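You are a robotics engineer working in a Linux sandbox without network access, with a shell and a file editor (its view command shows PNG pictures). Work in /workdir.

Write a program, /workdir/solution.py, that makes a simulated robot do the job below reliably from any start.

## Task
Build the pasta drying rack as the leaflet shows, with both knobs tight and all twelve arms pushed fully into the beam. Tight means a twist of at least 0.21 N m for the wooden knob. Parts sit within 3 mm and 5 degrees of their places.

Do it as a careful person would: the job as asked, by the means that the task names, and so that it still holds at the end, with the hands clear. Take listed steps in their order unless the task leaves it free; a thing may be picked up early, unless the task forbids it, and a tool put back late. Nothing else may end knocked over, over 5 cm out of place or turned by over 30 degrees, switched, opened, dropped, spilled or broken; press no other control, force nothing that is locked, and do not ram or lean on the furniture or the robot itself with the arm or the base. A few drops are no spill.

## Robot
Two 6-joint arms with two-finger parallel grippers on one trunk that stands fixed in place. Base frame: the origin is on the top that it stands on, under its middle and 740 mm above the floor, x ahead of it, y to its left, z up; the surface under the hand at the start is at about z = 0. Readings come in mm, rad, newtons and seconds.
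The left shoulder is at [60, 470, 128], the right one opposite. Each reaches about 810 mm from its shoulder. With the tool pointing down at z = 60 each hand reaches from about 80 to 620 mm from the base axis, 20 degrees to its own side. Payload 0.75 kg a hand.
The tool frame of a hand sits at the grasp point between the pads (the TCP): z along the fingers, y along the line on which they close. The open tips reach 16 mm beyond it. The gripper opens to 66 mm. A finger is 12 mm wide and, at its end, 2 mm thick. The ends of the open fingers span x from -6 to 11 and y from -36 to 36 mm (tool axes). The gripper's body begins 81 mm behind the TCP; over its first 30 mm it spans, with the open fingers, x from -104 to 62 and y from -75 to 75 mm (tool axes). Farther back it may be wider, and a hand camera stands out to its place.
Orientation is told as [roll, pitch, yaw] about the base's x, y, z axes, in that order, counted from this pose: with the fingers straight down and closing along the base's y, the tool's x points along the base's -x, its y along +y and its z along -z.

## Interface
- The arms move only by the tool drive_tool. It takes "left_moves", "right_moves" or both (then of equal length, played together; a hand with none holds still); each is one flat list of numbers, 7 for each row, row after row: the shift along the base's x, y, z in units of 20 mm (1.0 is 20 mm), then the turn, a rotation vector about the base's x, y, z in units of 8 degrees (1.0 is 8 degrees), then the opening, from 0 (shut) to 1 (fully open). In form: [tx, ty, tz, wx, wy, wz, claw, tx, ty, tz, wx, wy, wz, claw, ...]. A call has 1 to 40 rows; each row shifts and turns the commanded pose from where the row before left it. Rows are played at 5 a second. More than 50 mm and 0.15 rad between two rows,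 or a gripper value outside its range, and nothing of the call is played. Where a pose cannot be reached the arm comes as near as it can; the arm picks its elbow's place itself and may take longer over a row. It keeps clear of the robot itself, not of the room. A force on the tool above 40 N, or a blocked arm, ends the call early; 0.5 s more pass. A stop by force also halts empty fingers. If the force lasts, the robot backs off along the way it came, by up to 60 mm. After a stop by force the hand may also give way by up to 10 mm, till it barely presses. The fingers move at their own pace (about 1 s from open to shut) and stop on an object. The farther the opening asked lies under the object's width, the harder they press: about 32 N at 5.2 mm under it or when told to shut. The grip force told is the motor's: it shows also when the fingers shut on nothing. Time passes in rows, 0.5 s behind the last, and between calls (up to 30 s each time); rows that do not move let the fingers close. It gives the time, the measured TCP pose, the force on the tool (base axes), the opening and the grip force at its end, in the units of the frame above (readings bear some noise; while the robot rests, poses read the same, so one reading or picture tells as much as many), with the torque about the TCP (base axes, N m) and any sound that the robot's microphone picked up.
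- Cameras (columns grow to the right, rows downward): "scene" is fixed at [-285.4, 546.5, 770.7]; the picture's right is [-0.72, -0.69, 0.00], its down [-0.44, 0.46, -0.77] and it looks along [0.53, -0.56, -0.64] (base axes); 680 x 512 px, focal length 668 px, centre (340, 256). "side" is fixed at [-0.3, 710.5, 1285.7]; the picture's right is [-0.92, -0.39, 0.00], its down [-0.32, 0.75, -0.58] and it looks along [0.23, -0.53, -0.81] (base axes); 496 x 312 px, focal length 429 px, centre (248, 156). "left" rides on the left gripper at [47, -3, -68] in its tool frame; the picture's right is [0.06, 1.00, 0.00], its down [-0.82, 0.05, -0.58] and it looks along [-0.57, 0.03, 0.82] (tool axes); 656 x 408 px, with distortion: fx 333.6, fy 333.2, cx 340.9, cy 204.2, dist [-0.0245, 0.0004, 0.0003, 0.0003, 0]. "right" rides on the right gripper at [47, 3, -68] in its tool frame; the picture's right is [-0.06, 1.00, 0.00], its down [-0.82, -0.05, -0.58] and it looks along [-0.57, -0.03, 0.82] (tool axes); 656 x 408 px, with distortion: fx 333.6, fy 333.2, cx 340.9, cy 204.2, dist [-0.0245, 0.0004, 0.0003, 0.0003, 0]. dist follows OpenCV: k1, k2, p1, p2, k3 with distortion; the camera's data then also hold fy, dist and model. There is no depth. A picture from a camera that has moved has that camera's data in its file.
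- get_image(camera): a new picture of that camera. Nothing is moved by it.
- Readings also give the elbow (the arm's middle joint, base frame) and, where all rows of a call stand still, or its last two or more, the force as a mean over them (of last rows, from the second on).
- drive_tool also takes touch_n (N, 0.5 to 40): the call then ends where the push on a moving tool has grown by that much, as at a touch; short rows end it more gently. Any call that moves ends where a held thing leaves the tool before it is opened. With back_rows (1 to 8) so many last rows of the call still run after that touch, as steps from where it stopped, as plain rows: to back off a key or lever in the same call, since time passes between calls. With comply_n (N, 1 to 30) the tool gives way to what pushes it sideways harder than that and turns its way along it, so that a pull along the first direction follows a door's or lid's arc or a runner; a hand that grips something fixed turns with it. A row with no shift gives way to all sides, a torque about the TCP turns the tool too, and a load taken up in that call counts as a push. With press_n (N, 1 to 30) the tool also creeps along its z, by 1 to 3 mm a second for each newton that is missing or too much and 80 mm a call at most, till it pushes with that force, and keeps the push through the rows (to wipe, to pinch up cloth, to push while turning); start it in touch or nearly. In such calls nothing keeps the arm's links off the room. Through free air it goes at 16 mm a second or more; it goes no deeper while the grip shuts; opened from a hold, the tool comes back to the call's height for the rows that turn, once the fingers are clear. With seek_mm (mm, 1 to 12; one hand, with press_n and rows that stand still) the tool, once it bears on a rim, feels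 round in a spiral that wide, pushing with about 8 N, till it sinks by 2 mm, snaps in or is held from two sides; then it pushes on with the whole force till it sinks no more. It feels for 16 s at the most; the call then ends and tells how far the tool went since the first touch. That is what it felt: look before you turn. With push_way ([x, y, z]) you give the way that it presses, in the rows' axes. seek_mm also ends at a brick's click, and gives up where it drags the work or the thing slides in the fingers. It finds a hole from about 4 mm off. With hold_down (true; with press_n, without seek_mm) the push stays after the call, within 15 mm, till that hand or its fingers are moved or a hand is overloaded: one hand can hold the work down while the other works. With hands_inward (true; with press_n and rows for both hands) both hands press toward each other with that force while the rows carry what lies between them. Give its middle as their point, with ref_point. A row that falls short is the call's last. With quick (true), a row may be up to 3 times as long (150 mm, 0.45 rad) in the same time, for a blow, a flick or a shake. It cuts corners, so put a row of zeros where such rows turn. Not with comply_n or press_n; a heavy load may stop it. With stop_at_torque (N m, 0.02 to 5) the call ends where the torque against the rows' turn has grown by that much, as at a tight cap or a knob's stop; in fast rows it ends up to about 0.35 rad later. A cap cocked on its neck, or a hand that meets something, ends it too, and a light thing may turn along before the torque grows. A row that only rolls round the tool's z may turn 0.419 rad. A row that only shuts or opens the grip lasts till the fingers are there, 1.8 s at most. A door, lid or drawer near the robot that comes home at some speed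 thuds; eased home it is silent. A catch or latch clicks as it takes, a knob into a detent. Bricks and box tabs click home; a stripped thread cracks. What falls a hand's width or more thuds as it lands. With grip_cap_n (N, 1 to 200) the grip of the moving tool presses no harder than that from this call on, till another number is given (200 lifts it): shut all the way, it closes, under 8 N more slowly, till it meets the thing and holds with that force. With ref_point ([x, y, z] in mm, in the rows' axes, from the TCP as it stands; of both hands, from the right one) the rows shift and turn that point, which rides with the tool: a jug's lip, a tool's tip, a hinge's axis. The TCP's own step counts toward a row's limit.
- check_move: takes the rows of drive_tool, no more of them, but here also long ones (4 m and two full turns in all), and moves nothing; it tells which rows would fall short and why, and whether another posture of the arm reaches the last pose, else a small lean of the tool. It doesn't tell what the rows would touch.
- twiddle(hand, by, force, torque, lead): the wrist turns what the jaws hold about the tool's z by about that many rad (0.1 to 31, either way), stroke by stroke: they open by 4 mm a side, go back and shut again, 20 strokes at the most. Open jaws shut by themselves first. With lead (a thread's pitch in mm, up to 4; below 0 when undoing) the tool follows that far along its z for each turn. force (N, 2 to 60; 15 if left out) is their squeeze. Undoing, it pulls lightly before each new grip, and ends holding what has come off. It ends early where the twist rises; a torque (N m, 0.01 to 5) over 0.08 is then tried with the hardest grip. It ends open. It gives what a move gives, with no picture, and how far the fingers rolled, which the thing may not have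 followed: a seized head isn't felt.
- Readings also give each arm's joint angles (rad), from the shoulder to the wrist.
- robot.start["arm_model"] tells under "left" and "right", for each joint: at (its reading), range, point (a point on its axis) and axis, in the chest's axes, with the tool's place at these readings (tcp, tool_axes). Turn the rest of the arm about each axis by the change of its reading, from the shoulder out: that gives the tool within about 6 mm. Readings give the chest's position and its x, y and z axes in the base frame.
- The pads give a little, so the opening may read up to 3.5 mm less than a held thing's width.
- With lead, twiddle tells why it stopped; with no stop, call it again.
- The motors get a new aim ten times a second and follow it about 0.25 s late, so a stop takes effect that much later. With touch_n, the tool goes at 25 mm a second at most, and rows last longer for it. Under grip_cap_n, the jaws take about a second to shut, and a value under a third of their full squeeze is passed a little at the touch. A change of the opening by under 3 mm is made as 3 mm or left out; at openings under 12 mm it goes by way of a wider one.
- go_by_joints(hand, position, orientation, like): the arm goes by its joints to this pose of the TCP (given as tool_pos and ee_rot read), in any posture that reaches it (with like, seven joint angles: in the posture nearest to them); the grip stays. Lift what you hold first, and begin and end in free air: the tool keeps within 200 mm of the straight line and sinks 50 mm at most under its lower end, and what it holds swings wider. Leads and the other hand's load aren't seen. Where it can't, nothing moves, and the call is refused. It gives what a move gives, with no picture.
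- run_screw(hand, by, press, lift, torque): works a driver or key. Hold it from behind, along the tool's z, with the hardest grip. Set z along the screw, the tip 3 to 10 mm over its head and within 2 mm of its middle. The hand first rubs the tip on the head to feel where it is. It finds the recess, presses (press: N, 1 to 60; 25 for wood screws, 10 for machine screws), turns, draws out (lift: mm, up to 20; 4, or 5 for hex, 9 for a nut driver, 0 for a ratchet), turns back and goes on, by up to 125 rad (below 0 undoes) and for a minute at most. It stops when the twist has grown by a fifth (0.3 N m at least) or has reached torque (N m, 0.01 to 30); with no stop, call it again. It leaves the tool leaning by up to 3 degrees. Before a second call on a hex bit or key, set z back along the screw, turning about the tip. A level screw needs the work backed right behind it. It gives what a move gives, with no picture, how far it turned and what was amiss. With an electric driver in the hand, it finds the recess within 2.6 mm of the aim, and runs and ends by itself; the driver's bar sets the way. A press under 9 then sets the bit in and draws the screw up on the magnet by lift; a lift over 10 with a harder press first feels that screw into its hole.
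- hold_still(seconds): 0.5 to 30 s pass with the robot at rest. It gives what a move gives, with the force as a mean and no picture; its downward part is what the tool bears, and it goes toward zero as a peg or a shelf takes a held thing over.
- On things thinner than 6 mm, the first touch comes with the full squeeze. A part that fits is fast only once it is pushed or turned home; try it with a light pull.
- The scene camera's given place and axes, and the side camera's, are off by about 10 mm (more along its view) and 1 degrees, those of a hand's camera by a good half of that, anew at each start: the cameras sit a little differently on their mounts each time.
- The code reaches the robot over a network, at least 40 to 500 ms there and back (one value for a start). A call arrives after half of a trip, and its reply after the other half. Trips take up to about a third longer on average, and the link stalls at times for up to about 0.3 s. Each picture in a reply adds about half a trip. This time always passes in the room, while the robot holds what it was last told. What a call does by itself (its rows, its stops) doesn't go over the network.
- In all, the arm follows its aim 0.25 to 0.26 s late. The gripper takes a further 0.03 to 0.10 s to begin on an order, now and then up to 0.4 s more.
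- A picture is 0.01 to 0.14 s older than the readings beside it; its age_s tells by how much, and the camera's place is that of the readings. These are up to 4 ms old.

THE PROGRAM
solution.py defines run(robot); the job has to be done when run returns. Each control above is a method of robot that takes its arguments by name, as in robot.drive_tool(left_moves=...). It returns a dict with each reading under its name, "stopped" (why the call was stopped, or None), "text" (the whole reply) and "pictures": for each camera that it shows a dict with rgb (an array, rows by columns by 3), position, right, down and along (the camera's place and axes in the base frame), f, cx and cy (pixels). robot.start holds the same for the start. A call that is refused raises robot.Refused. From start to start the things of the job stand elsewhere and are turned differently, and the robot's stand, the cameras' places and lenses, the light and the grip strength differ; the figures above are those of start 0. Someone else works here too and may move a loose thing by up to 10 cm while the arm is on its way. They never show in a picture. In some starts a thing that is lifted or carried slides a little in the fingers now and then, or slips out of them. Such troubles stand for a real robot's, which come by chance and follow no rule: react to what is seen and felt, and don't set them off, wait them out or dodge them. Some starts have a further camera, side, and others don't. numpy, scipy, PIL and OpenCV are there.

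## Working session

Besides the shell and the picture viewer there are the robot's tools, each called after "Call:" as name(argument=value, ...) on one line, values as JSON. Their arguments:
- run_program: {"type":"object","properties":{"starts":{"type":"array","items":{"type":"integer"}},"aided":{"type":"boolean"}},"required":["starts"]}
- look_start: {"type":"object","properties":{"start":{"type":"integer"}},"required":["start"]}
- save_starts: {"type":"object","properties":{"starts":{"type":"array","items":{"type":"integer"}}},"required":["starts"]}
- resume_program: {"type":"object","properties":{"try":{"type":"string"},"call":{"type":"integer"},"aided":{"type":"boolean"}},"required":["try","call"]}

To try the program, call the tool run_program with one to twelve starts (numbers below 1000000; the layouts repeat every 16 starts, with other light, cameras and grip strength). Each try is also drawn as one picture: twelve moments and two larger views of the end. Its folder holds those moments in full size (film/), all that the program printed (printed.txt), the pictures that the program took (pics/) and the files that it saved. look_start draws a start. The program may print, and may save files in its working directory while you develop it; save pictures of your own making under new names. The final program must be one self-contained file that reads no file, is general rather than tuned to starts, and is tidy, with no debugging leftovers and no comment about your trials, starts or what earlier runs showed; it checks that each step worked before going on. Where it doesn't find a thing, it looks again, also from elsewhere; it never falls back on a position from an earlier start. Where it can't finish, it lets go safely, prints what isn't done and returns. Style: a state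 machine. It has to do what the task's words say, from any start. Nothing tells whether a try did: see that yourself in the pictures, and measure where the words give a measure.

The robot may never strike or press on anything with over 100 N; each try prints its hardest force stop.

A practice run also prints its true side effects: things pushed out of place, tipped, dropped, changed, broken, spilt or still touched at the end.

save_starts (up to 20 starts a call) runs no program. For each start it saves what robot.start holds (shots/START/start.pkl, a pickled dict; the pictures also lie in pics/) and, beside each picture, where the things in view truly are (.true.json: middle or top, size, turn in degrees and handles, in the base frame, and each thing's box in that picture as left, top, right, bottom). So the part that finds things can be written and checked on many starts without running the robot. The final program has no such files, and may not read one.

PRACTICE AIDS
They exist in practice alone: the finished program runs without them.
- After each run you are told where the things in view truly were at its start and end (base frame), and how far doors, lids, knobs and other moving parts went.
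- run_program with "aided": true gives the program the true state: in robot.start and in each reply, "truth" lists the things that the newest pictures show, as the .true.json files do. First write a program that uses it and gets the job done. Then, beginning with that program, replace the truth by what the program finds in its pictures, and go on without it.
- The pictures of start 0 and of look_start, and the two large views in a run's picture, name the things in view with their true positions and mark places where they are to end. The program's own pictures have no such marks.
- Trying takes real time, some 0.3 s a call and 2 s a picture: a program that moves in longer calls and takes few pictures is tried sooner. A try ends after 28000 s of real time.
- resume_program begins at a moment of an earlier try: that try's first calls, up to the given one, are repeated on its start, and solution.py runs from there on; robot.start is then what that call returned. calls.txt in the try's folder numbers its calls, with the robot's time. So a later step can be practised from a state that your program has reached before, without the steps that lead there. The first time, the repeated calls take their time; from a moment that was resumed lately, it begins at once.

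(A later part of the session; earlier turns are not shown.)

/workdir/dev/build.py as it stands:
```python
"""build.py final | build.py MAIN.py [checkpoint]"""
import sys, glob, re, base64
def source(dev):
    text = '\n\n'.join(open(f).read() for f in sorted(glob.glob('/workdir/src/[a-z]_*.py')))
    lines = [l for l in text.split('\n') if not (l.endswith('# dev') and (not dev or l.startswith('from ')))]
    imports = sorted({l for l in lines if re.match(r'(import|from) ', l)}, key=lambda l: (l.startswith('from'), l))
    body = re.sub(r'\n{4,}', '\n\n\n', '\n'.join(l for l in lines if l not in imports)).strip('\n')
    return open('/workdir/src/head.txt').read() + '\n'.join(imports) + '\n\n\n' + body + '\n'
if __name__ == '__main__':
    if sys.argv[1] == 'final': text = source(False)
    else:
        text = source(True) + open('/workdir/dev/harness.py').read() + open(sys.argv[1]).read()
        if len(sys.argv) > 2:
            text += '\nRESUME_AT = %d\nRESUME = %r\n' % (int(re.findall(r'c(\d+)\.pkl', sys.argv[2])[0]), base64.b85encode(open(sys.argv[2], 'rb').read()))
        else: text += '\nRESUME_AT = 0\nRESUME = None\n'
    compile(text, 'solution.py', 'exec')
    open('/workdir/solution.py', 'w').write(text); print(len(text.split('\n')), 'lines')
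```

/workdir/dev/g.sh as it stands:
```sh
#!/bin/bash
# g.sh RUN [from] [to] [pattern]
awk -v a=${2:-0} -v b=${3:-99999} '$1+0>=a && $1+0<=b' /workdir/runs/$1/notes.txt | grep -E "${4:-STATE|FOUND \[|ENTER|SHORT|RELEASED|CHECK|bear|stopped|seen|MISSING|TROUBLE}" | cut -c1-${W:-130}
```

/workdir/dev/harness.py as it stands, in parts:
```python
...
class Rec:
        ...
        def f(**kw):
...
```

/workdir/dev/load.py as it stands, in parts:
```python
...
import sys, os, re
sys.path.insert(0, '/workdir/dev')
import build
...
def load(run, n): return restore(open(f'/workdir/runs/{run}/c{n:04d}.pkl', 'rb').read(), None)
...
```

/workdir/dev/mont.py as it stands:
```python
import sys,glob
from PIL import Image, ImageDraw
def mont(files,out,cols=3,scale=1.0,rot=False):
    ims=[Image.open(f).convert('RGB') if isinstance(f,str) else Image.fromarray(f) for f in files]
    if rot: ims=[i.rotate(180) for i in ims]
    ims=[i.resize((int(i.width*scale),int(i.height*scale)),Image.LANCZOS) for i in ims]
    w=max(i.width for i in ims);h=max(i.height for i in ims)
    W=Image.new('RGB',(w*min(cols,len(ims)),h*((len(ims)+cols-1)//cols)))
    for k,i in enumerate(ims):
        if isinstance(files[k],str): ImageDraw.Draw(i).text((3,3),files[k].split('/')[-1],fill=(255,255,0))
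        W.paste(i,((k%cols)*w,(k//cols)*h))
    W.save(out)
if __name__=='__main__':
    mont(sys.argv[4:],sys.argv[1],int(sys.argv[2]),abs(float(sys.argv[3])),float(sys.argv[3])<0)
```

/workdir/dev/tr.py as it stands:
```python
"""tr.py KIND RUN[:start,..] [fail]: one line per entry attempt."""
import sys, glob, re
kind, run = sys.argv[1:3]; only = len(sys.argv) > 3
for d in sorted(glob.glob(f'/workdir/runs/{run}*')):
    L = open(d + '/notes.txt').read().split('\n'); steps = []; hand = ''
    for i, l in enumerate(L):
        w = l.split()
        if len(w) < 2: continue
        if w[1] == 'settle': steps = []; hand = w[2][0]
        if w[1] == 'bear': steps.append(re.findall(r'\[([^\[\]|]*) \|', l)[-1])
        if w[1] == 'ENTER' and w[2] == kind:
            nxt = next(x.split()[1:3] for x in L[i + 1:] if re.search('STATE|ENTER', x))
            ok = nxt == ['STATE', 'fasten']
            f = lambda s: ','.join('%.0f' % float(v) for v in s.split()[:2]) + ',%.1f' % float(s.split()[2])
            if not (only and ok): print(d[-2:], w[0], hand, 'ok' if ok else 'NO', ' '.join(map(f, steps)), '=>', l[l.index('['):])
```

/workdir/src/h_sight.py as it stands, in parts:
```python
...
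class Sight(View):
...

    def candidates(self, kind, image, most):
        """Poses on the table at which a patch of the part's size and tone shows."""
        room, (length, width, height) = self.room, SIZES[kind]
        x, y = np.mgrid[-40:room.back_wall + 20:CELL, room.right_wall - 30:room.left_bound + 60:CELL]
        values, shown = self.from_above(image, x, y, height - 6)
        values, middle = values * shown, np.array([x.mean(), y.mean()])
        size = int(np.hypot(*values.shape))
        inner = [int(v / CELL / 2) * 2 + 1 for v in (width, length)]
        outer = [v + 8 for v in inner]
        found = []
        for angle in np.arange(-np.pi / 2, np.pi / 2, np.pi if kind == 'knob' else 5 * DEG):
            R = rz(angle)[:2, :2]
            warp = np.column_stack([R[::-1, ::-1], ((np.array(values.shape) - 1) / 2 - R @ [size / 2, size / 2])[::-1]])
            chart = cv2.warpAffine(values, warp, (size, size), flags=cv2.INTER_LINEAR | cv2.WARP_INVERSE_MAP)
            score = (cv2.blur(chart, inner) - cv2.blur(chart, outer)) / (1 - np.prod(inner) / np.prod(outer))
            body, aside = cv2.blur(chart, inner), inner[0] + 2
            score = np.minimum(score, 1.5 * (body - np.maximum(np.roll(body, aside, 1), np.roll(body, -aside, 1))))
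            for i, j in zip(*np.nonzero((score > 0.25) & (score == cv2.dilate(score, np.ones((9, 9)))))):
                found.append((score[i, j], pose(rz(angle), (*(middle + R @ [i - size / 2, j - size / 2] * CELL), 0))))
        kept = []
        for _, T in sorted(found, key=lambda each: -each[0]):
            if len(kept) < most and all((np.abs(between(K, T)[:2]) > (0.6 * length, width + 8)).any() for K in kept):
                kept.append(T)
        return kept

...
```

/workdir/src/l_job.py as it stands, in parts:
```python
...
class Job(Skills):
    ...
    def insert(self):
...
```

View /workdir/tmp/m.png

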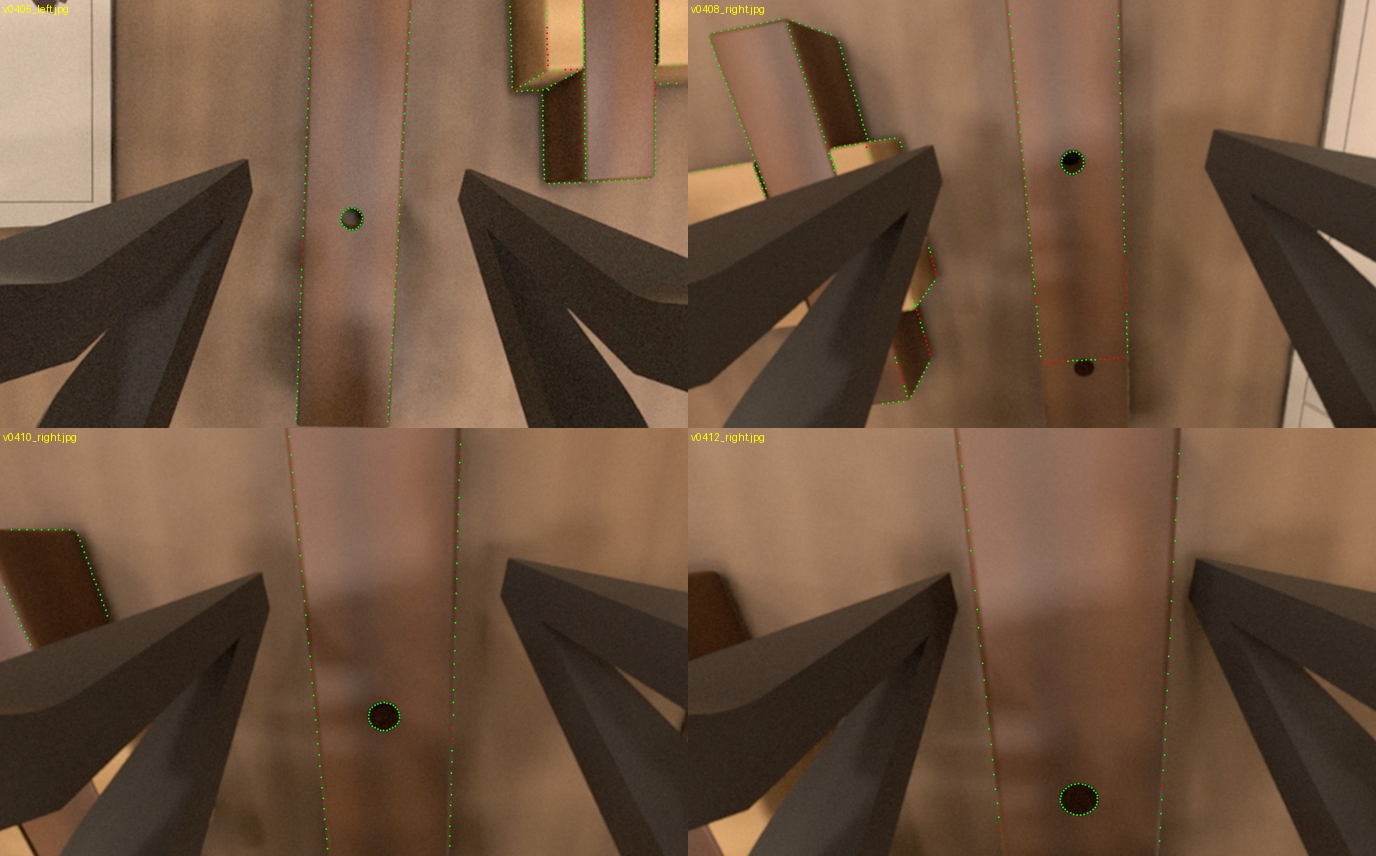

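```bash
cd /workdir && python3 dev/tr.py foot 048_start2[04]; W=150 dev/g.sh 048_start24 0 420 "STATE|CHECK|TROUBLE|DROP|WIDER" | tail -70
```

```text
20 67 r NO -3,3,6.8 -4,-0,6.4 -4,-2,-2.7 2,-1,-2.2 2,-1,-0.8 -0,-1,-0.3 -1,-2,-0.4 -2,-2,-0.7 => [-4.8 0.4 -0.9 | -0.4 1.1 -0.6]
20 83 r NO -4,5,4.7 -4,-0,5.5 -4,-2,-3.9 1,0,-2.9 2,-1,-0.8 0,0,-0.4 -0,-2,-0.2 -2,-1,-0.6 => [-6.1 0.1 -0.8 | -0.3 0.8 -0.7]
20 99 r NO -4,5,5.7 -4,-1,5.7 -4,-2,-4.4 1,0,-3.8 4,-0,0.4 4,0,0.8 3,-1,0.7 3,-1,0.5 => [1.5 -1.8 0.1 | 0.1 -0.6 -0.8]
20 115 r NO -4,4,2.4 -4,-1,5.1 -4,-2,-4.6 0,1,-4.1 4,0,0.2 4,0,0.7 4,-2,0.5 3,0,0.1 => [-1.9 -1.4 -0.0 | -0.0 -0.7 -1.0]
20 158 r ok -5,6,4.5 -6,-0,5.7 -4,-1,-3.6 1,-1,-2.5 2,-1,-3.7 1,-1,-3.3 1,-2,-3.0 0,-2,-3.0 => [0.1 0.4 -3.0 | 0.4 0.6 -0.1]
20 232 r NO -4,6,6.9 -3,-1,7.2 -4,-1,-3.1 1,0,-3.5 4,-0,-0.0 2,1,-0.6 5,-1,-0.3 4,-0,-0.7 => [-0.6 -0.9 -0.3 | 0.1 0.0 -0.5]
20 248 r ok -3,5,5.9 -5,-1,6.2 -4,-1,-3.7 -1,-0,-3.9 4,-1,-2.7 3,-0,-2.1 3,-1,-2.3 2,-0,-2.5 => [-0.0 0.1 -2.5 | -0.2 -0.2 0.1]
24 59 r ok -4,5,6.3 -5,-1,6.5 -4,-2,-2.4 1,0,-1.8 2,-0,-3.5 1,-0,-3.6 2,-0,-3.6 1,-0,-5.4 => [-0.6 0.3 -5.5 | 0.0 -0.1 0.7]
24 127 r NO -5,5,5.7 -5,-1,5.5 -5,-2,-3.9 -3,-3,-3.9 -0,-2,-0.2 -1,-1,-0.4 -0,-2,-0.1 -0,-2,-1.3 => [-1.5 0.9 -1.1 | -0.3 1.0 -0.2]
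24 140 r NO -4,6,5.5 -4,-1,6.1 -5,-2,-3.6 -3,-2,-4.0 -1,-2,-0.8 -2,-2,-0.7 -2,-2,-0.5 -3,-2,-1.1 => [-3.8 0.6 -0.9 | -0.4 0.8 -0.5]
24 153 r NO -2,5,6.5 -2,-1,6.1 -1,-1,-0.5 3,1,0.1 4,-0,-1.6 3,0,-0.5 4,2,-0.7 4,3,-0.7 => [0.2 0.4 -1.0 | 0.4 0.2 -0.2]
24 166 r NO -2,5,5.5 -2,-0,5.6 -2,-2,-3.0 3,1,-1.6 4,0,-0.2 3,1,0.3 6,1,-0.1 6,1,-0.8 => [2.1 -0.2 -0.1 | 0.3 0.1 -0.3]
24 203 r NO -5,6,5.4 -5,-1,5.3 -5,-2,-4.0 -3,-2,-4.3 0,-2,-0.1 -1,-1,-0.2 0,-2,-0.2 -0,-2,-1.3 => [-1.3 0.8 -1.0 | -0.2 0.9 -0.6]
24 216 r NO -4,6,5.1 -4,-0,5.1 -5,-2,-4.5 -3,-1,-3.7 0,-2,-0.9 -1,-1,-0.8 -1,-2,-0.4 -1,-2,-1.5 => [-2.6 0.7 -1.4 | -0.4 1.1 -0.6]
24 229 r NO -4,4,5.7 -4,-1,5.4 -3,-1,-3.2 1,-1,-2.7 3,-1,-1.0 1,0,-0.4 4,0,-0.7 3,1,-0.9 => [-0.7 -0.6 -1.1 | 0.1 0.4 -0.5]
24 242 r NO -3,5,5.2 -3,-2,5.3 -3,-2,-3.2 0,-1,-2.7 4,-1,-1.5 2,-0,-0.6 4,1,-0.6 4,1,-0.6 => [2.1 -0.4 -0.1 | 0.4 0.2 -0.2]
24 279 r NO -6,4,5.6 -6,-2,5.3 -5,-3,-4.0 -4,-3,-4.1 -0,-2,-0.0 -1,-2,-0.2 -1,-2,-0.3 -1,-2,-1.2 => [-1.8 1.2 -1.1 | -0.1 1.0 -0.1]
24 292 r NO -4,6,5.3 -4,-0,5.4 -5,-2,-4.2 -2,-2,-3.2 0,-2,-1.0 -0,-2,-0.8 0,-2,-0.6 0,-2,-1.4 => [-1.4 0.9 -1.4 | -0.4 1.1 -0.4]
24 306 r NO -5,5,6.8 -5,-1,6.5 -5,-2,-4.2 -3,-1,-3.3 2,-0,-1.1 -0,1,-0.4 2,1,-0.5 2,2,-1.0 => [-2.2 -0.5 -0.3 | 0.3 0.3 0.0]
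24 319 r NO -4,5,5.8 -4,-1,5.8 -3,-1,-2.5 -2,-1,-2.1 2,0,-1.1 1,1,-0.5 3,1,-0.3 2,2,-0.4 => [-2.2 -0.6 -0.9 | 0.2 0.6 -0.0]
24 355 r NO -4,5,6.2 -4,-1,6.4 -4,-2,-3.8 -2,-2,-3.3 1,-2,0.1 1,-2,-0.3 2,-2,-0.2 1,-2,-1.1 => [-1.7 0.3 -1.4 | -0.5 1.0 -0.6]
24 368 r ok -5,5,5.3 -4,-1,5.3 -5,-2,-4.7 -2,-2,-3.9 -0,-2,-1.1 -0,-2,-0.7 1,-2,-0.5 0,-2,-1.8 => [-1.3 0.3 -1.7 | -0.6 1.1 -0.3]
0 STATE survey foot 0
22 STATE choose foot 0
22 STATE search foot 0
24 STATE choose foot 0
24 STATE search foot 0
26 STATE choose foot 0
26 STATE search foot 0
28 STATE choose foot 0
28 STATE search foot 0
30 STATE choose foot 0
30 STATE search foot 0
33 STATE choose foot 0
33 STATE fetch foot 0
42 STATE insert foot 0
59 STATE fasten foot 0
69 STATE check foot 0
71 CHECK foot True [-0.1 0.0 0.0 | 0.1 0.0 0.1] short 0.0 +- 0.4 p0.98 e1.00
71 STATE choose foot 0
71 STATE fetch foot 1
81 STATE insert foot 1
83 DROP 1
83 TROUBLE test drop
83 STATE recover foot 1
87 STATE choose foot 1
87 STATE search foot 1
89 STATE choose foot 1
89 STATE set_aside foot 1
105 STATE choose foot 1
105 STATE fetch foot 1
114 STATE insert foot 1
168 TROUBLE the foot does not go in
168 STATE recover foot 1
180 STATE choose foot 1
180 STATE fetch foot 1
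190 STATE insert foot 1
244 TROUBLE the foot does not go in
244 STATE recover foot 1
256 STATE choose foot 1
256 STATE fetch foot 1
266 STATE insert foot 1
321 TROUBLE the foot does not go in
321 STATE recover foot 1
333 STATE choose foot 1
333 STATE fetch foot 1
342 STATE insert foot 1
368 STATE fasten foot 1
378 STATE check foot 1
380   follow left base 10 n169 s0.83 p0.82 e0.75 ok WIDER [4.6 2.4 1.0 | -0.1 0.2 -1.0] chi 6
380 CHECK foot False [0.0 0.0 0.0 | 0.0 0.0 0.0] short 0.0 +- 4.0 False
383 CHECK foot True [0.2 -0.4 -1.1 | 1.3 -0.7 -0.7] short -1.1 +- 0.5 p0.61 e0.17
383 STATE choose foot 1
383 STATE fetch post 2
397 STATE insert post 2
399 DROP 2
399 TROUBLE test drop
399 STATE recover post 2
413 STATE choose post 2
413 STATE fetch post 2
416 TROUBLE the post is not where it was
416 STATE recover post 2
419 STATE choose post 2
419 STATE search post 2
```

```bash
cd /workdir && d=runs/048_start24; ls $d | grep -E "^v0(11|12|36|37|38)" | tr '\n' ' '; python3 dev/mont.py tmp/m.png 3 0.66 $(ls $d/v012[67]* $d/v036[78]* $d/v0380* $d/v0383*); W=130 dev/g.sh 048_start24 114 130 "follow|seen|bear|drive" | cut -c1-140
```

```text
v0111_right.jpg v0116_right.jpg v0118_right.jpg v0127_right.jpg v0129_right.jpg v0368_right.jpg v0373_right.jpg v0380_left.jpg v0383_right.jpg v0386_left.jpg v0388_left.jpg 114 drive_tool {'right_moves': 7} t215.0 p[411.8, -108.3, 150.5] F[1.9, 0.7, -7.8] M[0.09, -0.13, -0.28] gap29.2 
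115 drive_tool {'right_moves': 18} t219.4 p[92.9, -119.2, 84.0] F[0.4, 1.1, 3.9] M[-0.28, 0.05, -0.08] gap29.2 
116   follow right post 13 n29 s0.91 p1.00 e9.00 ok  [0.1 0.0 0.2 | -0.0 0.0 0.1] chi 1
116   follow right base 10 n139 s1.00 p0.99 e1.00 ok  [-0.7 0.2 0.8 | 0.1 -0.2 -0.3] chi 7
116   follow right foot 15 n40 s1.00 p0.92 e1.00 ok  [0.1 -0.1 -0.2 | -0.1 0.0 0.0] chi 2
116   follow right foot 30 n72 s0.98 p0.93 e9.00 ok  [-0.0 0.0 0.4 | -0.0 -0.2 -0.1] chi 0
116   seen [-0.2 0.7 30.4 | -4.8 11.8 0.0]
117 drive_tool {'right_moves': 4} t221.7 p[96.5, -124.6, 69.6] F[0.1, 1.8, 3.0] M[-0.29, 0.12, -0.05] gap29.2 
118   follow right base 10 n129 s0.97 p0.98 e0.92 ok  [0.2 0.1 -0.3 | 0.1 -0.1 -0.0] chi 3
118   follow right foot 30 n72 s0.97 p1.00 e9.00 ok  [-0.0 -0.0 0.2 | 0.0 -0.2 -0.1] chi 1
118   seen [-4.4 5.8 17.2 | -4.4 12.0 0.2]
119 drive_tool {'right_moves': 5} t223.7 p[96.9, -124.2, 58.5] F[0.2, 1.3, 3.2] M[-0.31, 0.06, -0.04] gap29.2 
119   bear [-4  5  6] (-5, 12, 0) (0, 0, 0) [-4.8 5.3 5.7 | -4.5 11.9 0.2]
120 drive_tool {'right_moves': 5} t225.3 p[97.8, -118.1, 58.3] F[-0.8, -12.7, -0.2] M[0.28, 0.07, -0.02] gap29.2 
120   bear [-4.  -1.5  6. ] (-5, 12, 0) (0, 0, 0) [-4.8 -0.9 5.5 | -4.7 12.2 0.1]
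121 drive_tool {'right_moves': 8} t227.5 p[98.8, -115.2, 45.3] F[-0.8, -12.9, 0.4] M[0.29, -0.06, 0.05] gap29.2 
121   bear [-4.  -1.5 -3.5] (0, 12, 0) (0, 0, 0) [-4.6 -2.3 -3.9 | -0.0 12.0 -0.0]
122 drive_tool {'right_moves': 4} t228.9 p[97.4, -114.9, 45.4] F[1.8, -12.4, 0.4] M[0.33, -0.07, 0.15] gap29.2 
122   bear [ 2.5 -1.  -3.5] (0, 12, 0) (0.2, 0, 0) [-2.9 -2.6 -3.9 | 0.0 12.1 -0.5]
123 drive_tool {'right_moves': 16} t232.7 p[98.3, -115.9, 47.8] F[3.4, 13.1, 1.0] M[-0.49, -0.13, 0.08] gap29.2 
123   bear [ 3.  -1.  -3.5] (-1, 0, 0) (0.2, 0, -0.5) [-0.3 -1.6 -0.2 | -1.5 0.2 -0.3]
124 drive_tool {'right_moves': 6} t234.4 p[97.8, -115.9, 46.9] F[-2.1, -11.5, 9.1] M[0.25, -0.16, -0.2] gap29.2 
124   bear [ 1.5  0.  -3.5] (0, 0, 2) (0, 0, -1) [-1.2 -1.2 -0.4 | -0.3 1.0 1.1]
125 drive_tool {'right_moves': 8} t236.7 p[99.0, -115.8, 47.1] F[0.2, 15.4, 1.5] M[-0.39, -0.06, 0.18] gap29.2 
125   bear [ 1.   0.  -3.5] (0, 0, -2) (0, 0, -1) [-0.3 -1.9 -0.1 | -0.5 -0.2 -1.1]
126 drive_tool {'right_moves': 6} t238.4 p[98.5, -115.7, 46.3] F[-2.2, -8.5, 16.2] M[-0.18, -0.12, -0.21] gap29.4 
126   bear [ 0.5  0.  -5. ] (0, 0, 0) (0, 0, -3) [-0.4 -2.0 -1.3 | -0.6 1.1 -0.8]
127   follow right base 10 n150 s0.98 p0.97 e1.00 ok  [-0.9 1.5 0.3 | 0.2 -0.1 -0.7] chi 10
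127   follow right foot 30 n72 s0.99 p1.00 e9.00 ok  [-0.0 -0.1 0.2 | 0.0 -0.2 -0.2] chi 2
127   seen [-1.5 0.9 -1.1 | -0.3 1.0 -0.2]
128 drive_tool {'right_moves': 10} t241.4 p[101.9, -115.1, 66.3] F[0.2, 2.5, -7.3] M[0.32, -0.12, 0.05] gap29.4 
128   bear [-1.5  0.9 20. ] (0, 0, 0) (0, 0, 0) [-4.8 -0.1 19.3 | 0.0 0.4 0.4]
129   follow right base 10 n120 s1.00 p1.00 e1.00 ok  [-0.1 0.6 0.1 | 0.1 -0.1 -0.2] chi 2
129   follow right foot 30 n73 s0.98 p1.00 e9.00 ok  [-0.0 -0.0 0.2 | 0.0 -0.1 -0.1] chi 1
129   seen [-5.1 0.8 19.5 | 0.2 0.3 0.6]
130 drive_tool {'right_moves': 8} t244.0 p[96.0, -121.1, 69.7] F[1.1, 13.1, -5.7] M[-0.01, 0.08, 0.0] gap29.4 
```

View /workdir/tmp/m.png

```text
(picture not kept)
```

```bash
cd /workdir && cat src/f_hand.py; sed -n 1,63p src/d_arm.py | grep -n "def \|^[A-Z]"
```

```text
from e_belief import *  # dev


# ---------------------------------------------------------------- the hands

OPEN = 66.0                                                   # the widest gap between the fingers
LEVERS = np.array([520, 520, 430, 200, 220, 120])              # mm that the hand sweeps per radian of each joint
STIFFNESS = np.array([43, 265, 227, 10, 37, 10.4]) * 1000     # N mm per radian
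SLACK = spread(0.7, 0.2)                                       # what the model of an arm leaves unexplained


class Trouble(Exception):
    """A step did not go as it should."""


def travel(a, b):
    return norm((a - b) * LEVERS, axis=-1)


def sag(q):
    """How far each joint's aim has to lead it to bear the arm's weight."""
    L = links(q)
    axes, origins = np.einsum('...jab,jb->...ja', L[..., :3, :3], AXES), L[..., :3, 3]
    gripper = origins[..., 5:, :] + 90 * L[..., 5:, :3, 0]
    moments = np.cross(axes, gripper - origins)[..., 2]
    moments[..., 1] += 0.8 * np.cross(axes[..., 1, :], origins[..., 2, :])[..., 2]
    return moments * [0, 0.5, 0.5, 1.2, 0.6, 0] * DEG / 300


def play(q):
    """How far friction lets each joint trail its aim. The shoulder's grows with its load."""
    return np.array([0.17, 0.33, 0.38, 0.15, 0.18, 0.22]) * DEG + np.abs(sag(q)) * [0, 0.5, 0, 0, 0, 0]


ARM_BALLS = {1: [(0, 0, z, 32) for z in range(120, 271, 50)] + [(30, 0, 300, 50), (0, 30, 300, 26), (0, -30, 300, 26)],
             2: [(0, 0, 0, 62)] + [(x, 0, 0, 55) for x in range(60, 301, 60)],
             4: [(45, 0, 0, 46)]}
BODY_BALLS = [(0, -35, -98, 33), (0, 0, -110, 40), (0, 35, -98, 33), (53, 0, -76, 16), (32, 0, -88, 14),
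              (-50, 0, -122, 24), (-82, 0, -110, 35)]
FINGER_BALLS = [(1, 1.5, 13, 3), (6, 1.5, 13, 3), (0, 3.5, 6, 4.5), (7, 3.5, 6, 4.5), (-2, 5.5, -3, 6), (7, 5.5, -3, 6),
                (-4, 9, -15, 8.5), (7, 9, -15, 8.5), (-7, 13, -30, 12), (6, 13, -30, 12), (0, 18, -55, 23), (0, 22, -85, 25)]


class Hand:
    """One arm with its gripper and camera: its readings, its estimated pose and the rows that move it."""

    def __init__(self, name, belief, start):
        self.name, self.belief = name, belief
        self.side = 1 if name == 'left' else -1
        self.stand = belief.add(Node(shift(60, 470 * self.side, 128)), spread((5, 5, 3), 0.4))
        self.linkage = belief.add(Linkage(self.stand), np.diag(np.square(np.array([1.2, 0.6, 0.6, 2.5, 1.8, 2.2]) * DEG)))
        self.tool = belief.add(Node(np.eye(4), self.linkage), SLACK)
        self.read(start)
        mount = inv(self.tool.world) @ View(start['pictures'][name]).given
        self.camera = belief.add(Node(mount, self.tool), spread((3.5, 3.5, 6), 0.45))
        self.opening, self.width = OPEN, 0.0   # the gap asked for, and the width of what is gripped
        self.load, self.origin = None, None    # the part that rides with the tool, and where it lay
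        self.forget_aim()
        self.samples += 8

    @property
    def q(self):
        return self.linkage.q

    @property
    def home(self):
        """The posture in which the arm is out of the other's way."""
        return np.array([0.25 if self.side > 0 else 0.1, -0.45, 1.75, 0, 1.6, 0])

    def read(self, reply):
        def reading(key):
            return np.array(reply[f'{self.name}_{key}'], float)

        q = reading('joint angles')[[0, 1, 3, 4, 5, 6]] * [-self.side, 1, 1, -self.side, 1, -self.side]
        told = pose(Rotation.from_euler('xyz', reading('ee_rot')).as_matrix() @ ry(np.pi),
                    reading('tool_pos') - (60, 470 * self.side, 128))
        weights = np.array([1, 1, 1, 200, 200, 200]) / 300
        J = weights[:, None] * jacobian(q)
        q = q + np.linalg.solve(J.T @ J + np.eye(6), J.T @ (weights * between(fk(q), told)))
        moved = travel(q, self.q)
        if moved > 1.2:
            keep = 0.85 * np.exp(-moved / 500)
            self.tool.T = step(keep * between(np.eye(4), self.tool.T))
            self.belief.fade(self.tool, keep, SLACK)
        else:
            self.belief.fade(self.tool, 0.98, SLACK)
        self.linkage.read(q)
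        self.gap, self.force, self.torque = float(reading('finger_gap')), reading('ft_force'), reading('torque')

    def posture(self, T):
        """The joint readings at which the tool truly is at T (one pose or a stack)."""
        return ik(inv(self.stand.T) @ T @ inv(self.tool.T)) - self.linkage.offsets

    def pose_at(self, q):
        return self.stand.T @ fk(q + self.linkage.offsets) @ self.tool.T

    def line(self, A, B):
        """Postures along the straight way between two tool poses."""
        xi = between(A, B)
        count = int(max(norm(xi[:3]) / 10, norm(xi[3:]) / 0.05)) + 2
        return self.posture(np.array([A @ step(t * xi) for t in np.linspace(0, 1, count)]))

    def balls(self, q, gap, extra=()):
        """Centres, for each of a stack of postures, and radii of balls that fill arm, gripper and fingers."""
        L = self.stand.T @ links(q + self.linkage.offsets)
        fingers = [(x, s * (gap / 2 + y), z, r) for x, y, z, r in FINGER_BALLS for s in (-1, 1)]
        groups = [(L[:, j], np.array(balls, float)) for j, balls in ARM_BALLS.items()]
        groups.append((L[:, 5] @ FLANGE @ self.tool.T, np.array(BODY_BALLS + fingers + list(extra))))
        centres = [balls[:, :3] @ np.swapaxes(T[:, :3, :3], 1, 2) + T[:, None, :3, 3] for T, balls in groups]
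        return np.concatenate(centres, 1), np.concatenate([balls[:, 3] for _, balls in groups])

    def forget_aim(self):
        """The robot has set its aim to about where the arm stands."""
        self.aim, self.course = self.q + sag(self.q), self.q.copy()
        self.way, self.push, self.samples = np.zeros(6), np.zeros(6), np.full(6, 0.3)

    def learn_aim(self, before):
        """Where the joints come to rest after a move through free air tells what the robot's aim truly is."""
        telling = (np.abs(self.q - before) * LEVERS > 4) & (np.abs(self.way) == 1)
        self.samples = np.minimum(self.samples + telling, 25)
        self.aim = self.aim - telling * (self.aim - self.q - sag(self.q) - self.way * play(self.q)) / self.samples

    def leads(self, q, force, point=(0, 0, 0)):
        """How far each joint's aim has to lead it for a point of the tool to exert the force."""
        pull = self.pose_at(q)[:3, :3].T @ force
        return jacobian(q + self.linkage.offsets).T @ np.concatenate([pull, np.cross(point, pull)]) / STIFFNESS

    @property
    def twist(self):
        """The torque (N m) exerted about the fingers' axis: the mean of what the wrist's lag and its motor tell."""
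        lag = (self.aim - self.q - play(self.q))[5]
        return (lag * STIFFNESS[5] / 1000 - self.torque @ self.tool.world[:3, 2]) / 2

    def aims(self, path, force=None, point=(0, 0, 0)):
        """The aims that lead the arm through these postures, ahead of its sag and friction.

        In free air they start from where the arm truly is. With a force, to be exerted at a point of the tool by
        the end, they carry on the course of the aims before, from which a touch may have kept the arm."""
        corners = [self.q if force is None and not self.push.any() else self.course, *np.clip(path, LOW - 0.04, HIGH + 0.03)]
        fine = np.concatenate([np.linspace(a, b, int(travel(a, b) / 5) + 2 + 6 // len(path))[1:]
                               for a, b in zip(corners, corners[1:])])
        bias = self.aim - corners[0] - sag(corners[0]) - self.way * play(corners[0]) - self.push
        push = np.zeros(6) if force is None else self.leads(fine[-1], force, point)
        aims, last = [self.aim], corners[0]
        for q, trail, lead in zip(fine, play(fine), sag(fine) + np.linspace(self.push, push, len(fine) + 1)[1:]):
            self.way = np.clip(self.way + (q - last) * LEVERS / 0.8, -1, 1)
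            bias = bias * np.exp(-travel(q, last) / 300)
            aims.append(q + lead + self.way * trail + bias)
            last = q
        self.aim, self.course, self.push = aims[-1], fine[-1], push
        return np.array(aims)

    def easing(self, force=(0, 0, 0)):
        """The aims that take all push but this force off the arm where it stands."""
        self.course, self.way, self.push = self.q.copy(), np.zeros(6), self.leads(self.q, force)
        aims = np.linspace(self.aim, self.q + sag(self.q) + self.push, 8)
        self.aim = aims[-1]
        return aims

    def rows(self, aims, speed, least=0):
        """Rows for drive_tool that go through these aims, `least` of them or more."""
        T = fk(aims)
        turns = np.arccos(np.clip((np.einsum('nij,nij->n', T[1:, :3, :3], T[:-1, :3, :3]) - 1) / 2, -1, 1))
        effort = np.max([norm(np.diff(T[:, :3, 3], axis=0), axis=1) / 46, turns / 0.138,
                         np.abs(np.diff(aims, axis=0)).max(1) / 0.22], 0)
        done = np.concatenate([[0], np.cumsum(effort + 1e-9)])
        count = max(int(done[-1] / speed) + 1, least - 2)
        single = count == 1 and done[-1] < 0.3 and not least
        paces = np.array([1] if single else [0.5] + [1] * (count - 1) + [0.5, 0.15])
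        marks = np.concatenate([[0], np.cumsum(paces)]) * done[-1] / paces.sum()
        T = fk(np.array([np.interp(marks, done, aim) for aim in aims.T]).T)
        return [self.row(B[:3, 3] - A[:3, 3], rvec(B[:3, :3] @ A[:3, :3].T)) for A, B in zip(T, T[1:])]

    def row(self, move=(0, 0, 0), turn=(0, 0, 0)):
        return [float(v) for v in (*np.divide(move, 20), *np.divide(turn, 8 * DEG), self.opening / OPEN)]
6:AXES = np.array([EZ, EY, EY, EX, EY, EX])
7:CROSS = np.array([skew(axis) for axis in AXES])
8:OFFSETS = np.array([(0, 0, 0), (0, 0, 0), (59.55, 0, 300), (300, 0, 0), (0, 0, 0), (0, 0, 0)])
9:FLANGE = pose(ry(np.pi / 2), (199.7, 0, 0))
10:LOW = np.array([-2.9, -1.6, 0.62, -2.9, 0.25, -2.9])
11:HIGH = np.array([2.9, 1.17, 2.95, 2.9, 2.14, 2.9])
12:GUARDED = np.array([(x, side * y, z, distance) for side in (-1, 1) for x, y, z, distance in
16:def links(q):
27:def fk(q):
31:def ik(T):
45:def stand_off(q):
53:def leeway(q):
58:def jacobian(q):
```

```bash
cd /workdir && cat > dev/t55.py <<'E'
"""proof of accepted checks by kind"""
import glob, re, sys, numpy as np, collections
acc = collections.defaultdict(list)
for d in sorted(sum((glob.glob(f'/workdir/runs/{r}_*') for r in sys.argv[1:]), [])):
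    L = [l for l in open(d + '/notes.txt') if ' CHECK ' in l or ' STATE ' in l]
    for a, b in zip(L, L[1:]):
        if 'CHECK' in a and 'STATE choose' in b and 'True' in a:
            p, e = map(float, re.findall(r'p(\d\.\d+) e(\d\.\d+)', a)[0])
            acc[a.split()[2]].append((p, e, d[-11:-8] + '/' + d[-2:], a.split()[0]))
for k, v in acc.items():
    print(k, len(v), 'lowest proof', sorted(v)[:7]); print('   lowest ends', sorted(v, key=lambda x: x[1])[:6])
E
python3 dev/t55.py 042 047 048
```

```text
foot 71 lowest proof [(0.61, 0.17, '048/24', '383'), (0.79, 0.69, '042/40', '131'), (0.81, 0.4, '048/18', '183'), (0.82, 0.5, '042/41', '120'), (0.85, 0.46, '042/39', '89'), (0.85, 0.72, '048/18', '93'), (0.85, 0.76, '048/17', '177')]
   lowest ends [(0.61, 0.17, '048/24', '383'), (0.97, 0.25, '047/49', '97'), (0.81, 0.4, '048/18', '183'), (0.85, 0.46, '042/39', '89'), (0.82, 0.5, '042/41', '120'), (0.88, 0.5, '048/20', '170')]
post 65 lowest proof [(0.7, 0.91, '047/51', '150'), (0.71, 1.0, '047/47', '185'), (0.75, 0.38, '048/16', '275'), (0.77, 1.0, '047/58', '206'), (0.77, 1.0, '048/23', '227'), (0.78, 1.0, '047/55', '283'), (0.78, 1.0, '047/58', '171')]
   lowest ends [(0.75, 0.38, '048/16', '275'), (0.93, 0.55, '048/22', '243'), (0.96, 0.71, '042/36', '233'), (0.93, 0.83, '042/36', '185'), (0.85, 0.87, '042/40', '260'), (0.96, 0.91, '042/39', '248')]
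beam 29 lowest proof [(0.87, 1.0, '042/39', '323'), (0.88, 0.85, '048/26', '376'), (0.89, 0.86, '042/32', '317'), (0.94, 0.67, '042/41', '322'), (0.94, 1.0, '042/42', '282'), (0.94, 1.0, '047/58', '283'), (0.94, 1.0, '048/21', '736')]
   lowest ends [(0.94, 0.67, '042/41', '322'), (0.95, 0.83, '042/43', '315'), (0.88, 0.85, '048/26', '376'), (0.89, 0.86, '042/32', '317'), (0.98, 0.86, '048/18', '467'), (0.95, 0.88, '042/40', '333')]
knob 50 lowest proof [(0.94, 9.0, '048/22', '435'), (0.94, 9.0, '048/26', '539'), (0.96, 9.0, '042/38', '564'), (0.96, 9.0, '048/17', '621'), (0.96, 9.0, '048/23', '538'), (0.97, 9.0, '042/39', '541'), (0.97, 9.0, '042/41', '561')]
   lowest ends [(1.0, 9.0, '042/32', '438'), (1.0, 9.0, '042/32', '587'), (1.0, 9.0, '042/33', '503'), (0.98, 9.0, '042/33', '635'), (1.0, 9.0, '042/34', '458'), (1.0, 9.0, '042/34', '588')]
arm 427 lowest proof [(0.83, 1.0, '042/32', '708'), (0.83, 1.0, '042/39', '1056'), (0.84, 1.0, '042/32', '667'), (0.84, 1.0, '047/44', '1157'), (0.84, 1.0, '047/56', '949'), (0.85, 1.0, '042/32', '1104'), (0.85, 1.0, '042/43', '1028')]
   lowest ends [(0.94, 0.62, '047/44', '715'), (0.96, 0.71, '042/36', '539'), (0.93, 0.71, '042/41', '605'), (0.91, 0.75, '042/38', '648'), (0.98, 0.75, '047/44', '1140'), (0.95, 0.81, '042/41', '1254')]
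```

```bash
cd /workdir; for s in 21 25 18 27 23; do echo == $s; W=210 dev/g.sh 048_start$s 0 9999 "TROUBLE|DROP" | grep -v "test drop" | uniq -f1; done; python3 dev/tr.py post 048_start21 | cut -c1-150
```

```text
== 21
89 DROP 1
165 DROP 2
252 TROUBLE the post is not in its seat
299 TROUBLE stopped in row 13 (right hand): the force on the tool passed its limit at 41 N (the readings are from after the stop); the commanded pose is now the measured one
362 TROUBLE stopped in row 4 (right hand): the force on the tool passed its limit at 45 N (the readings are from after the stop); the commanded pose is now the measured one
417 TROUBLE stopped in row 10 (right hand): the force on the tool passed its limit at 40 N (the readings are from after the stop); the commanded pose is now the measured one
474 TROUBLE stopped in row 7 (right hand): the force on the tool passed its limit at 53 N (the readings are from after the stop); the commanded pose is now the measured one
528 TROUBLE stopped in row 5 (right hand): the force on the tool passed its limit at 46 N (the readings are from after the stop); the commanded pose is now the measured one
592 TROUBLE a part is nowhere to be seen: post
749 DROP 5
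759 TROUBLE no hand can take the knob
== 25
108 DROP 1
166 TROUBLE stopped in row 14 (right hand): the force on the tool passed its limit at 46 N (the readings are from after the stop); the commanded pose is now the measured one
186 DROP 2
198 TROUBLE the post is not where it was
382 DROP 5
391 TROUBLE no hand can take the knob
== 18
121 DROP 1
195 DROP 2
326 TROUBLE the beam is not where it was
414 TROUBLE the beam does not go in
479 DROP 5
563 TROUBLE the knob does not go in
584 TROUBLE the base of the rack is nowhere to be seen
592 TROUBLE the post is not where it was
631 TROUBLE the knob is not where it was
642 TROUBLE no hand can take the knob
656 TROUBLE the knob is not where it was
668 TROUBLE no hand can take the knob
== 27
123 DROP 1
197 DROP 2
211 TROUBLE the post is not where it was
414 DROP 5
475 TROUBLE stopped in row 7 (right hand): the held thing left the tool; the commanded pose is now the measured one
678 TROUBLE a part is nowhere to be seen: knob
689 TROUBLE no hand can take the knob
== 23
103 DROP 1
177 DROP 2
357 DROP 5
380 TROUBLE something keeps the fingers from the knob
538 TROUBLE no hand can take the knob
21 204 r NO 4,4,14.7 5,10,10.0 4,12,15.6 2,11,14.3 3,8,14.2 2,7,12.1 => [-0.6 -2.9 29.9 | -3.2 0.8 -0.3]
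21 219 r NO -1,-4,0.8 0,2,-4.7 0,4,1.0 -2,2,0.9 -0,0,1.3 -1,1,0.9 => [-1.3 6.9 1.8 | 5.3 -0.6 0.4]
21 233 r ok 3,-6,6.2 3,-7,5.8 4,5,-4.1 -2,4,-7.9 => [-1.5 4.1 -7.9 | 0.3 0.8 3.0]
21 290 r NO -4,8,12.9 -4,15,8.4 -0,13,13.2 -1,12,12.7 1,8,12.5 1,7,9.9 => [-1.9 -6.5 31.4 | -5.3 -0.3 -0.0]
21 341 r NO -2,7,13.1 -2,14,9.2 2,12,13.3 2,9,12.7 3,7,12.4 2,6,9.8 => [0.6 0.7 29.2 | -1.0 0.2 -0.7]
21 355 r NO -1,7,9.6 -0,14,5.4 2,10,7.0 2,8,6.3 3,3,6.1 3,4,5.1 => [2.1 4.5 5.8 | 1.5 -0.8 0.3]
21 399 r NO -3,6,12.8 -2,14,8.3 2,9,12.7 2,8,11.5 3,5,11.3 3,4,8.4 => [0.3 -2.1 31.9 | -1.3 0.1 -0.5]
21 413 r NO -0,6,8.2 1,12,3.1 2,9,5.3 2,6,4.4 3,2,4.6 2,2,3.5 => [2.9 1.1 6.7 | -1.6 -1.4 0.3]
21 456 r NO -2,7,14.3 -2,13,9.2 4,10,14.9 4,7,13.2 5,5,13.1 5,4,10.1 => [1.8 -1.7 32.1 | -1.7 0.1 -0.1]
21 470 r NO -1,5,7.4 0,10,2.5 5,6,6.1 6,3,4.2 6,-0,4.4 6,-1,3.2 => [4.8 -0.4 14.0 | 1.3 -1.1 -0.0]
21 512 r NO -3,8,13.6 -2,15,8.7 4,12,16.4 3,9,13.3 4,7,13.2 3,6,9.8 => [0.8 -1.8 29.7 | -3.2 -0.1 -0.5]
21 527 r NO -4,-2,-0.1 -3,2,-5.5 3,2,0.5 3,-1,-0.5 4,-4,-0.3 3,-4,-1.0 => [3.5 -3.2 30.4 | -1.6 -1.3 0.1]
21 568 r NO -10,-11,-14.6 -3,-6,-15.4 -0,-1,-8.6 => [-1.0 -34.3 1.4 | -18.2 -0.0 0.6]
21 581 r ok -5,-3,-3.0 -1,3,-5.9 1,3,-7.0 => [-0.6 -0.3 -7.7 | -1.9 0.8 -0.1]
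21 639 r ok -3,-2,-3.0 2,-1,-4.7 4,2,-3.5 1,2,-4.9 => [0.8 0.8 -6.6 | 0.8 1.6 2.2]
```

View /workdir/runs/048_start21/film.png

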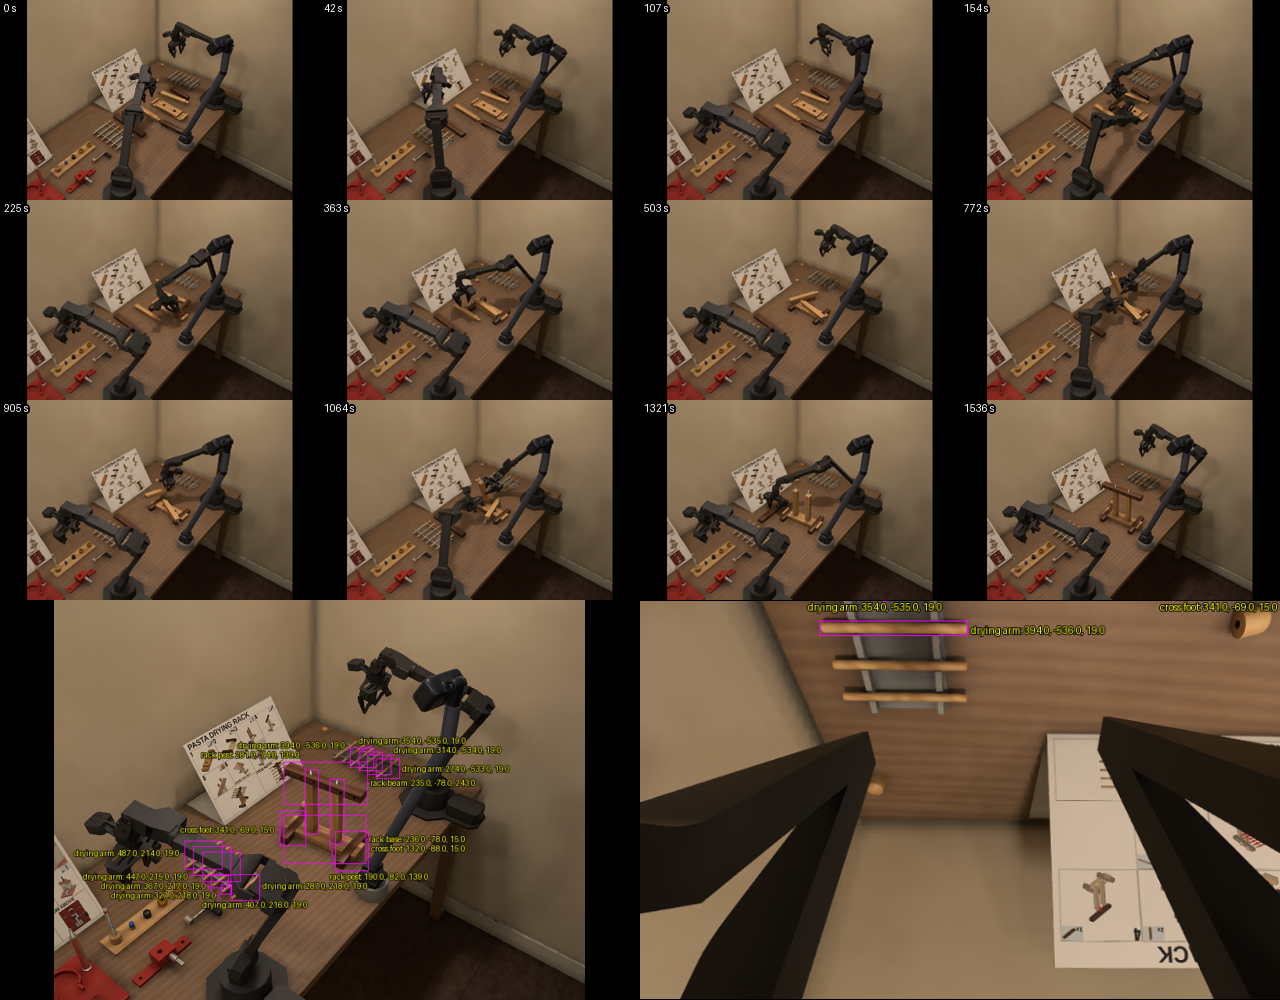

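```bash
cd /workdir && cat dev/load.py | head -40; cat > dev/t56.py <<'E'
import sys; sys.path.insert(0, '/workdir/dev')
from load import *
import glob
for s in (18, 21, 22, 23, 24, 25, 26, 27):
    d = f'/workdir/runs/048_start{s}'
    n = [int(l.split()[0]) for l in open(d + '/notes.txt') if 'no hand can take' in l]
    job = load(d + '/c%04d.pkl' % max(int(f[-8:-4]) for f in glob.glob(d + '/c*.pkl') if int(f[-8:-4]) < n[0]))
    print(s, n, [l.split()[0] + l[l.index('['):l.index(']') + 14] for l in open(d + '/notes.txt') if 'candidate' in l and 'knob' in l and 'FOUND' in l][:7])
E
python3 dev/t56.py
```

```text
"""from load import *; job = load('017_start14', 326): the current sources with a checkpoint."""
import sys, os, re
sys.path.insert(0, '/workdir/dev')
import build
exec(compile(build.source(True) + open('/workdir/dev/harness.py').read(), 'src', 'exec'), globals())
Dev.out = sys.stdout; Dev.save_pics = False
def load(run, n): return restore(open(f'/workdir/runs/{run}/c{n:04d}.pkl', 'rb').read(), None)
import glob, json
def picture(run, n):
    """The picture of call n, and the last readings before it."""
    log = pickle.load(open(f'/workdir/runs/{run}/log.pkl', 'rb'))
    shots = [(k, kw['camera'], e) for k, c, kw, e in log if c == 'get_image']
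    files = sorted(glob.glob(f'/workdir/runs/{run}/pics/*.png'), key=lambda f: int(os.path.basename(f).split('_')[0]))[-len(shots):]
    for (k, cam, e), f in zip(shots, files):
        if k == n:
            assert cam in f, (f, cam)
            return cam, dict(e['pictures'][cam], rgb=cv2.imread(f)[..., ::-1]), [e for j, c, kw, e in log if j <= n and 'left_tool_pos' in e][-1]
def sight_at(job, run, n):
    cam, pic, reading = picture(run, n)
    for hand in job.room.hands: hand.read(reading)
    return Sight(job.room, cam, pic)Traceback (most recent call last):
  File "/workdir/dev/t56.py", line 7, in <module>
    job = load(d + '/c%04d.pkl' % max(int(f[-8:-4]) for f in glob.glob(d + '/c*.pkl') if int(f[-8:-4]) < n[0]))
TypeError: load() missing 1 required positional argument: 'n'
```

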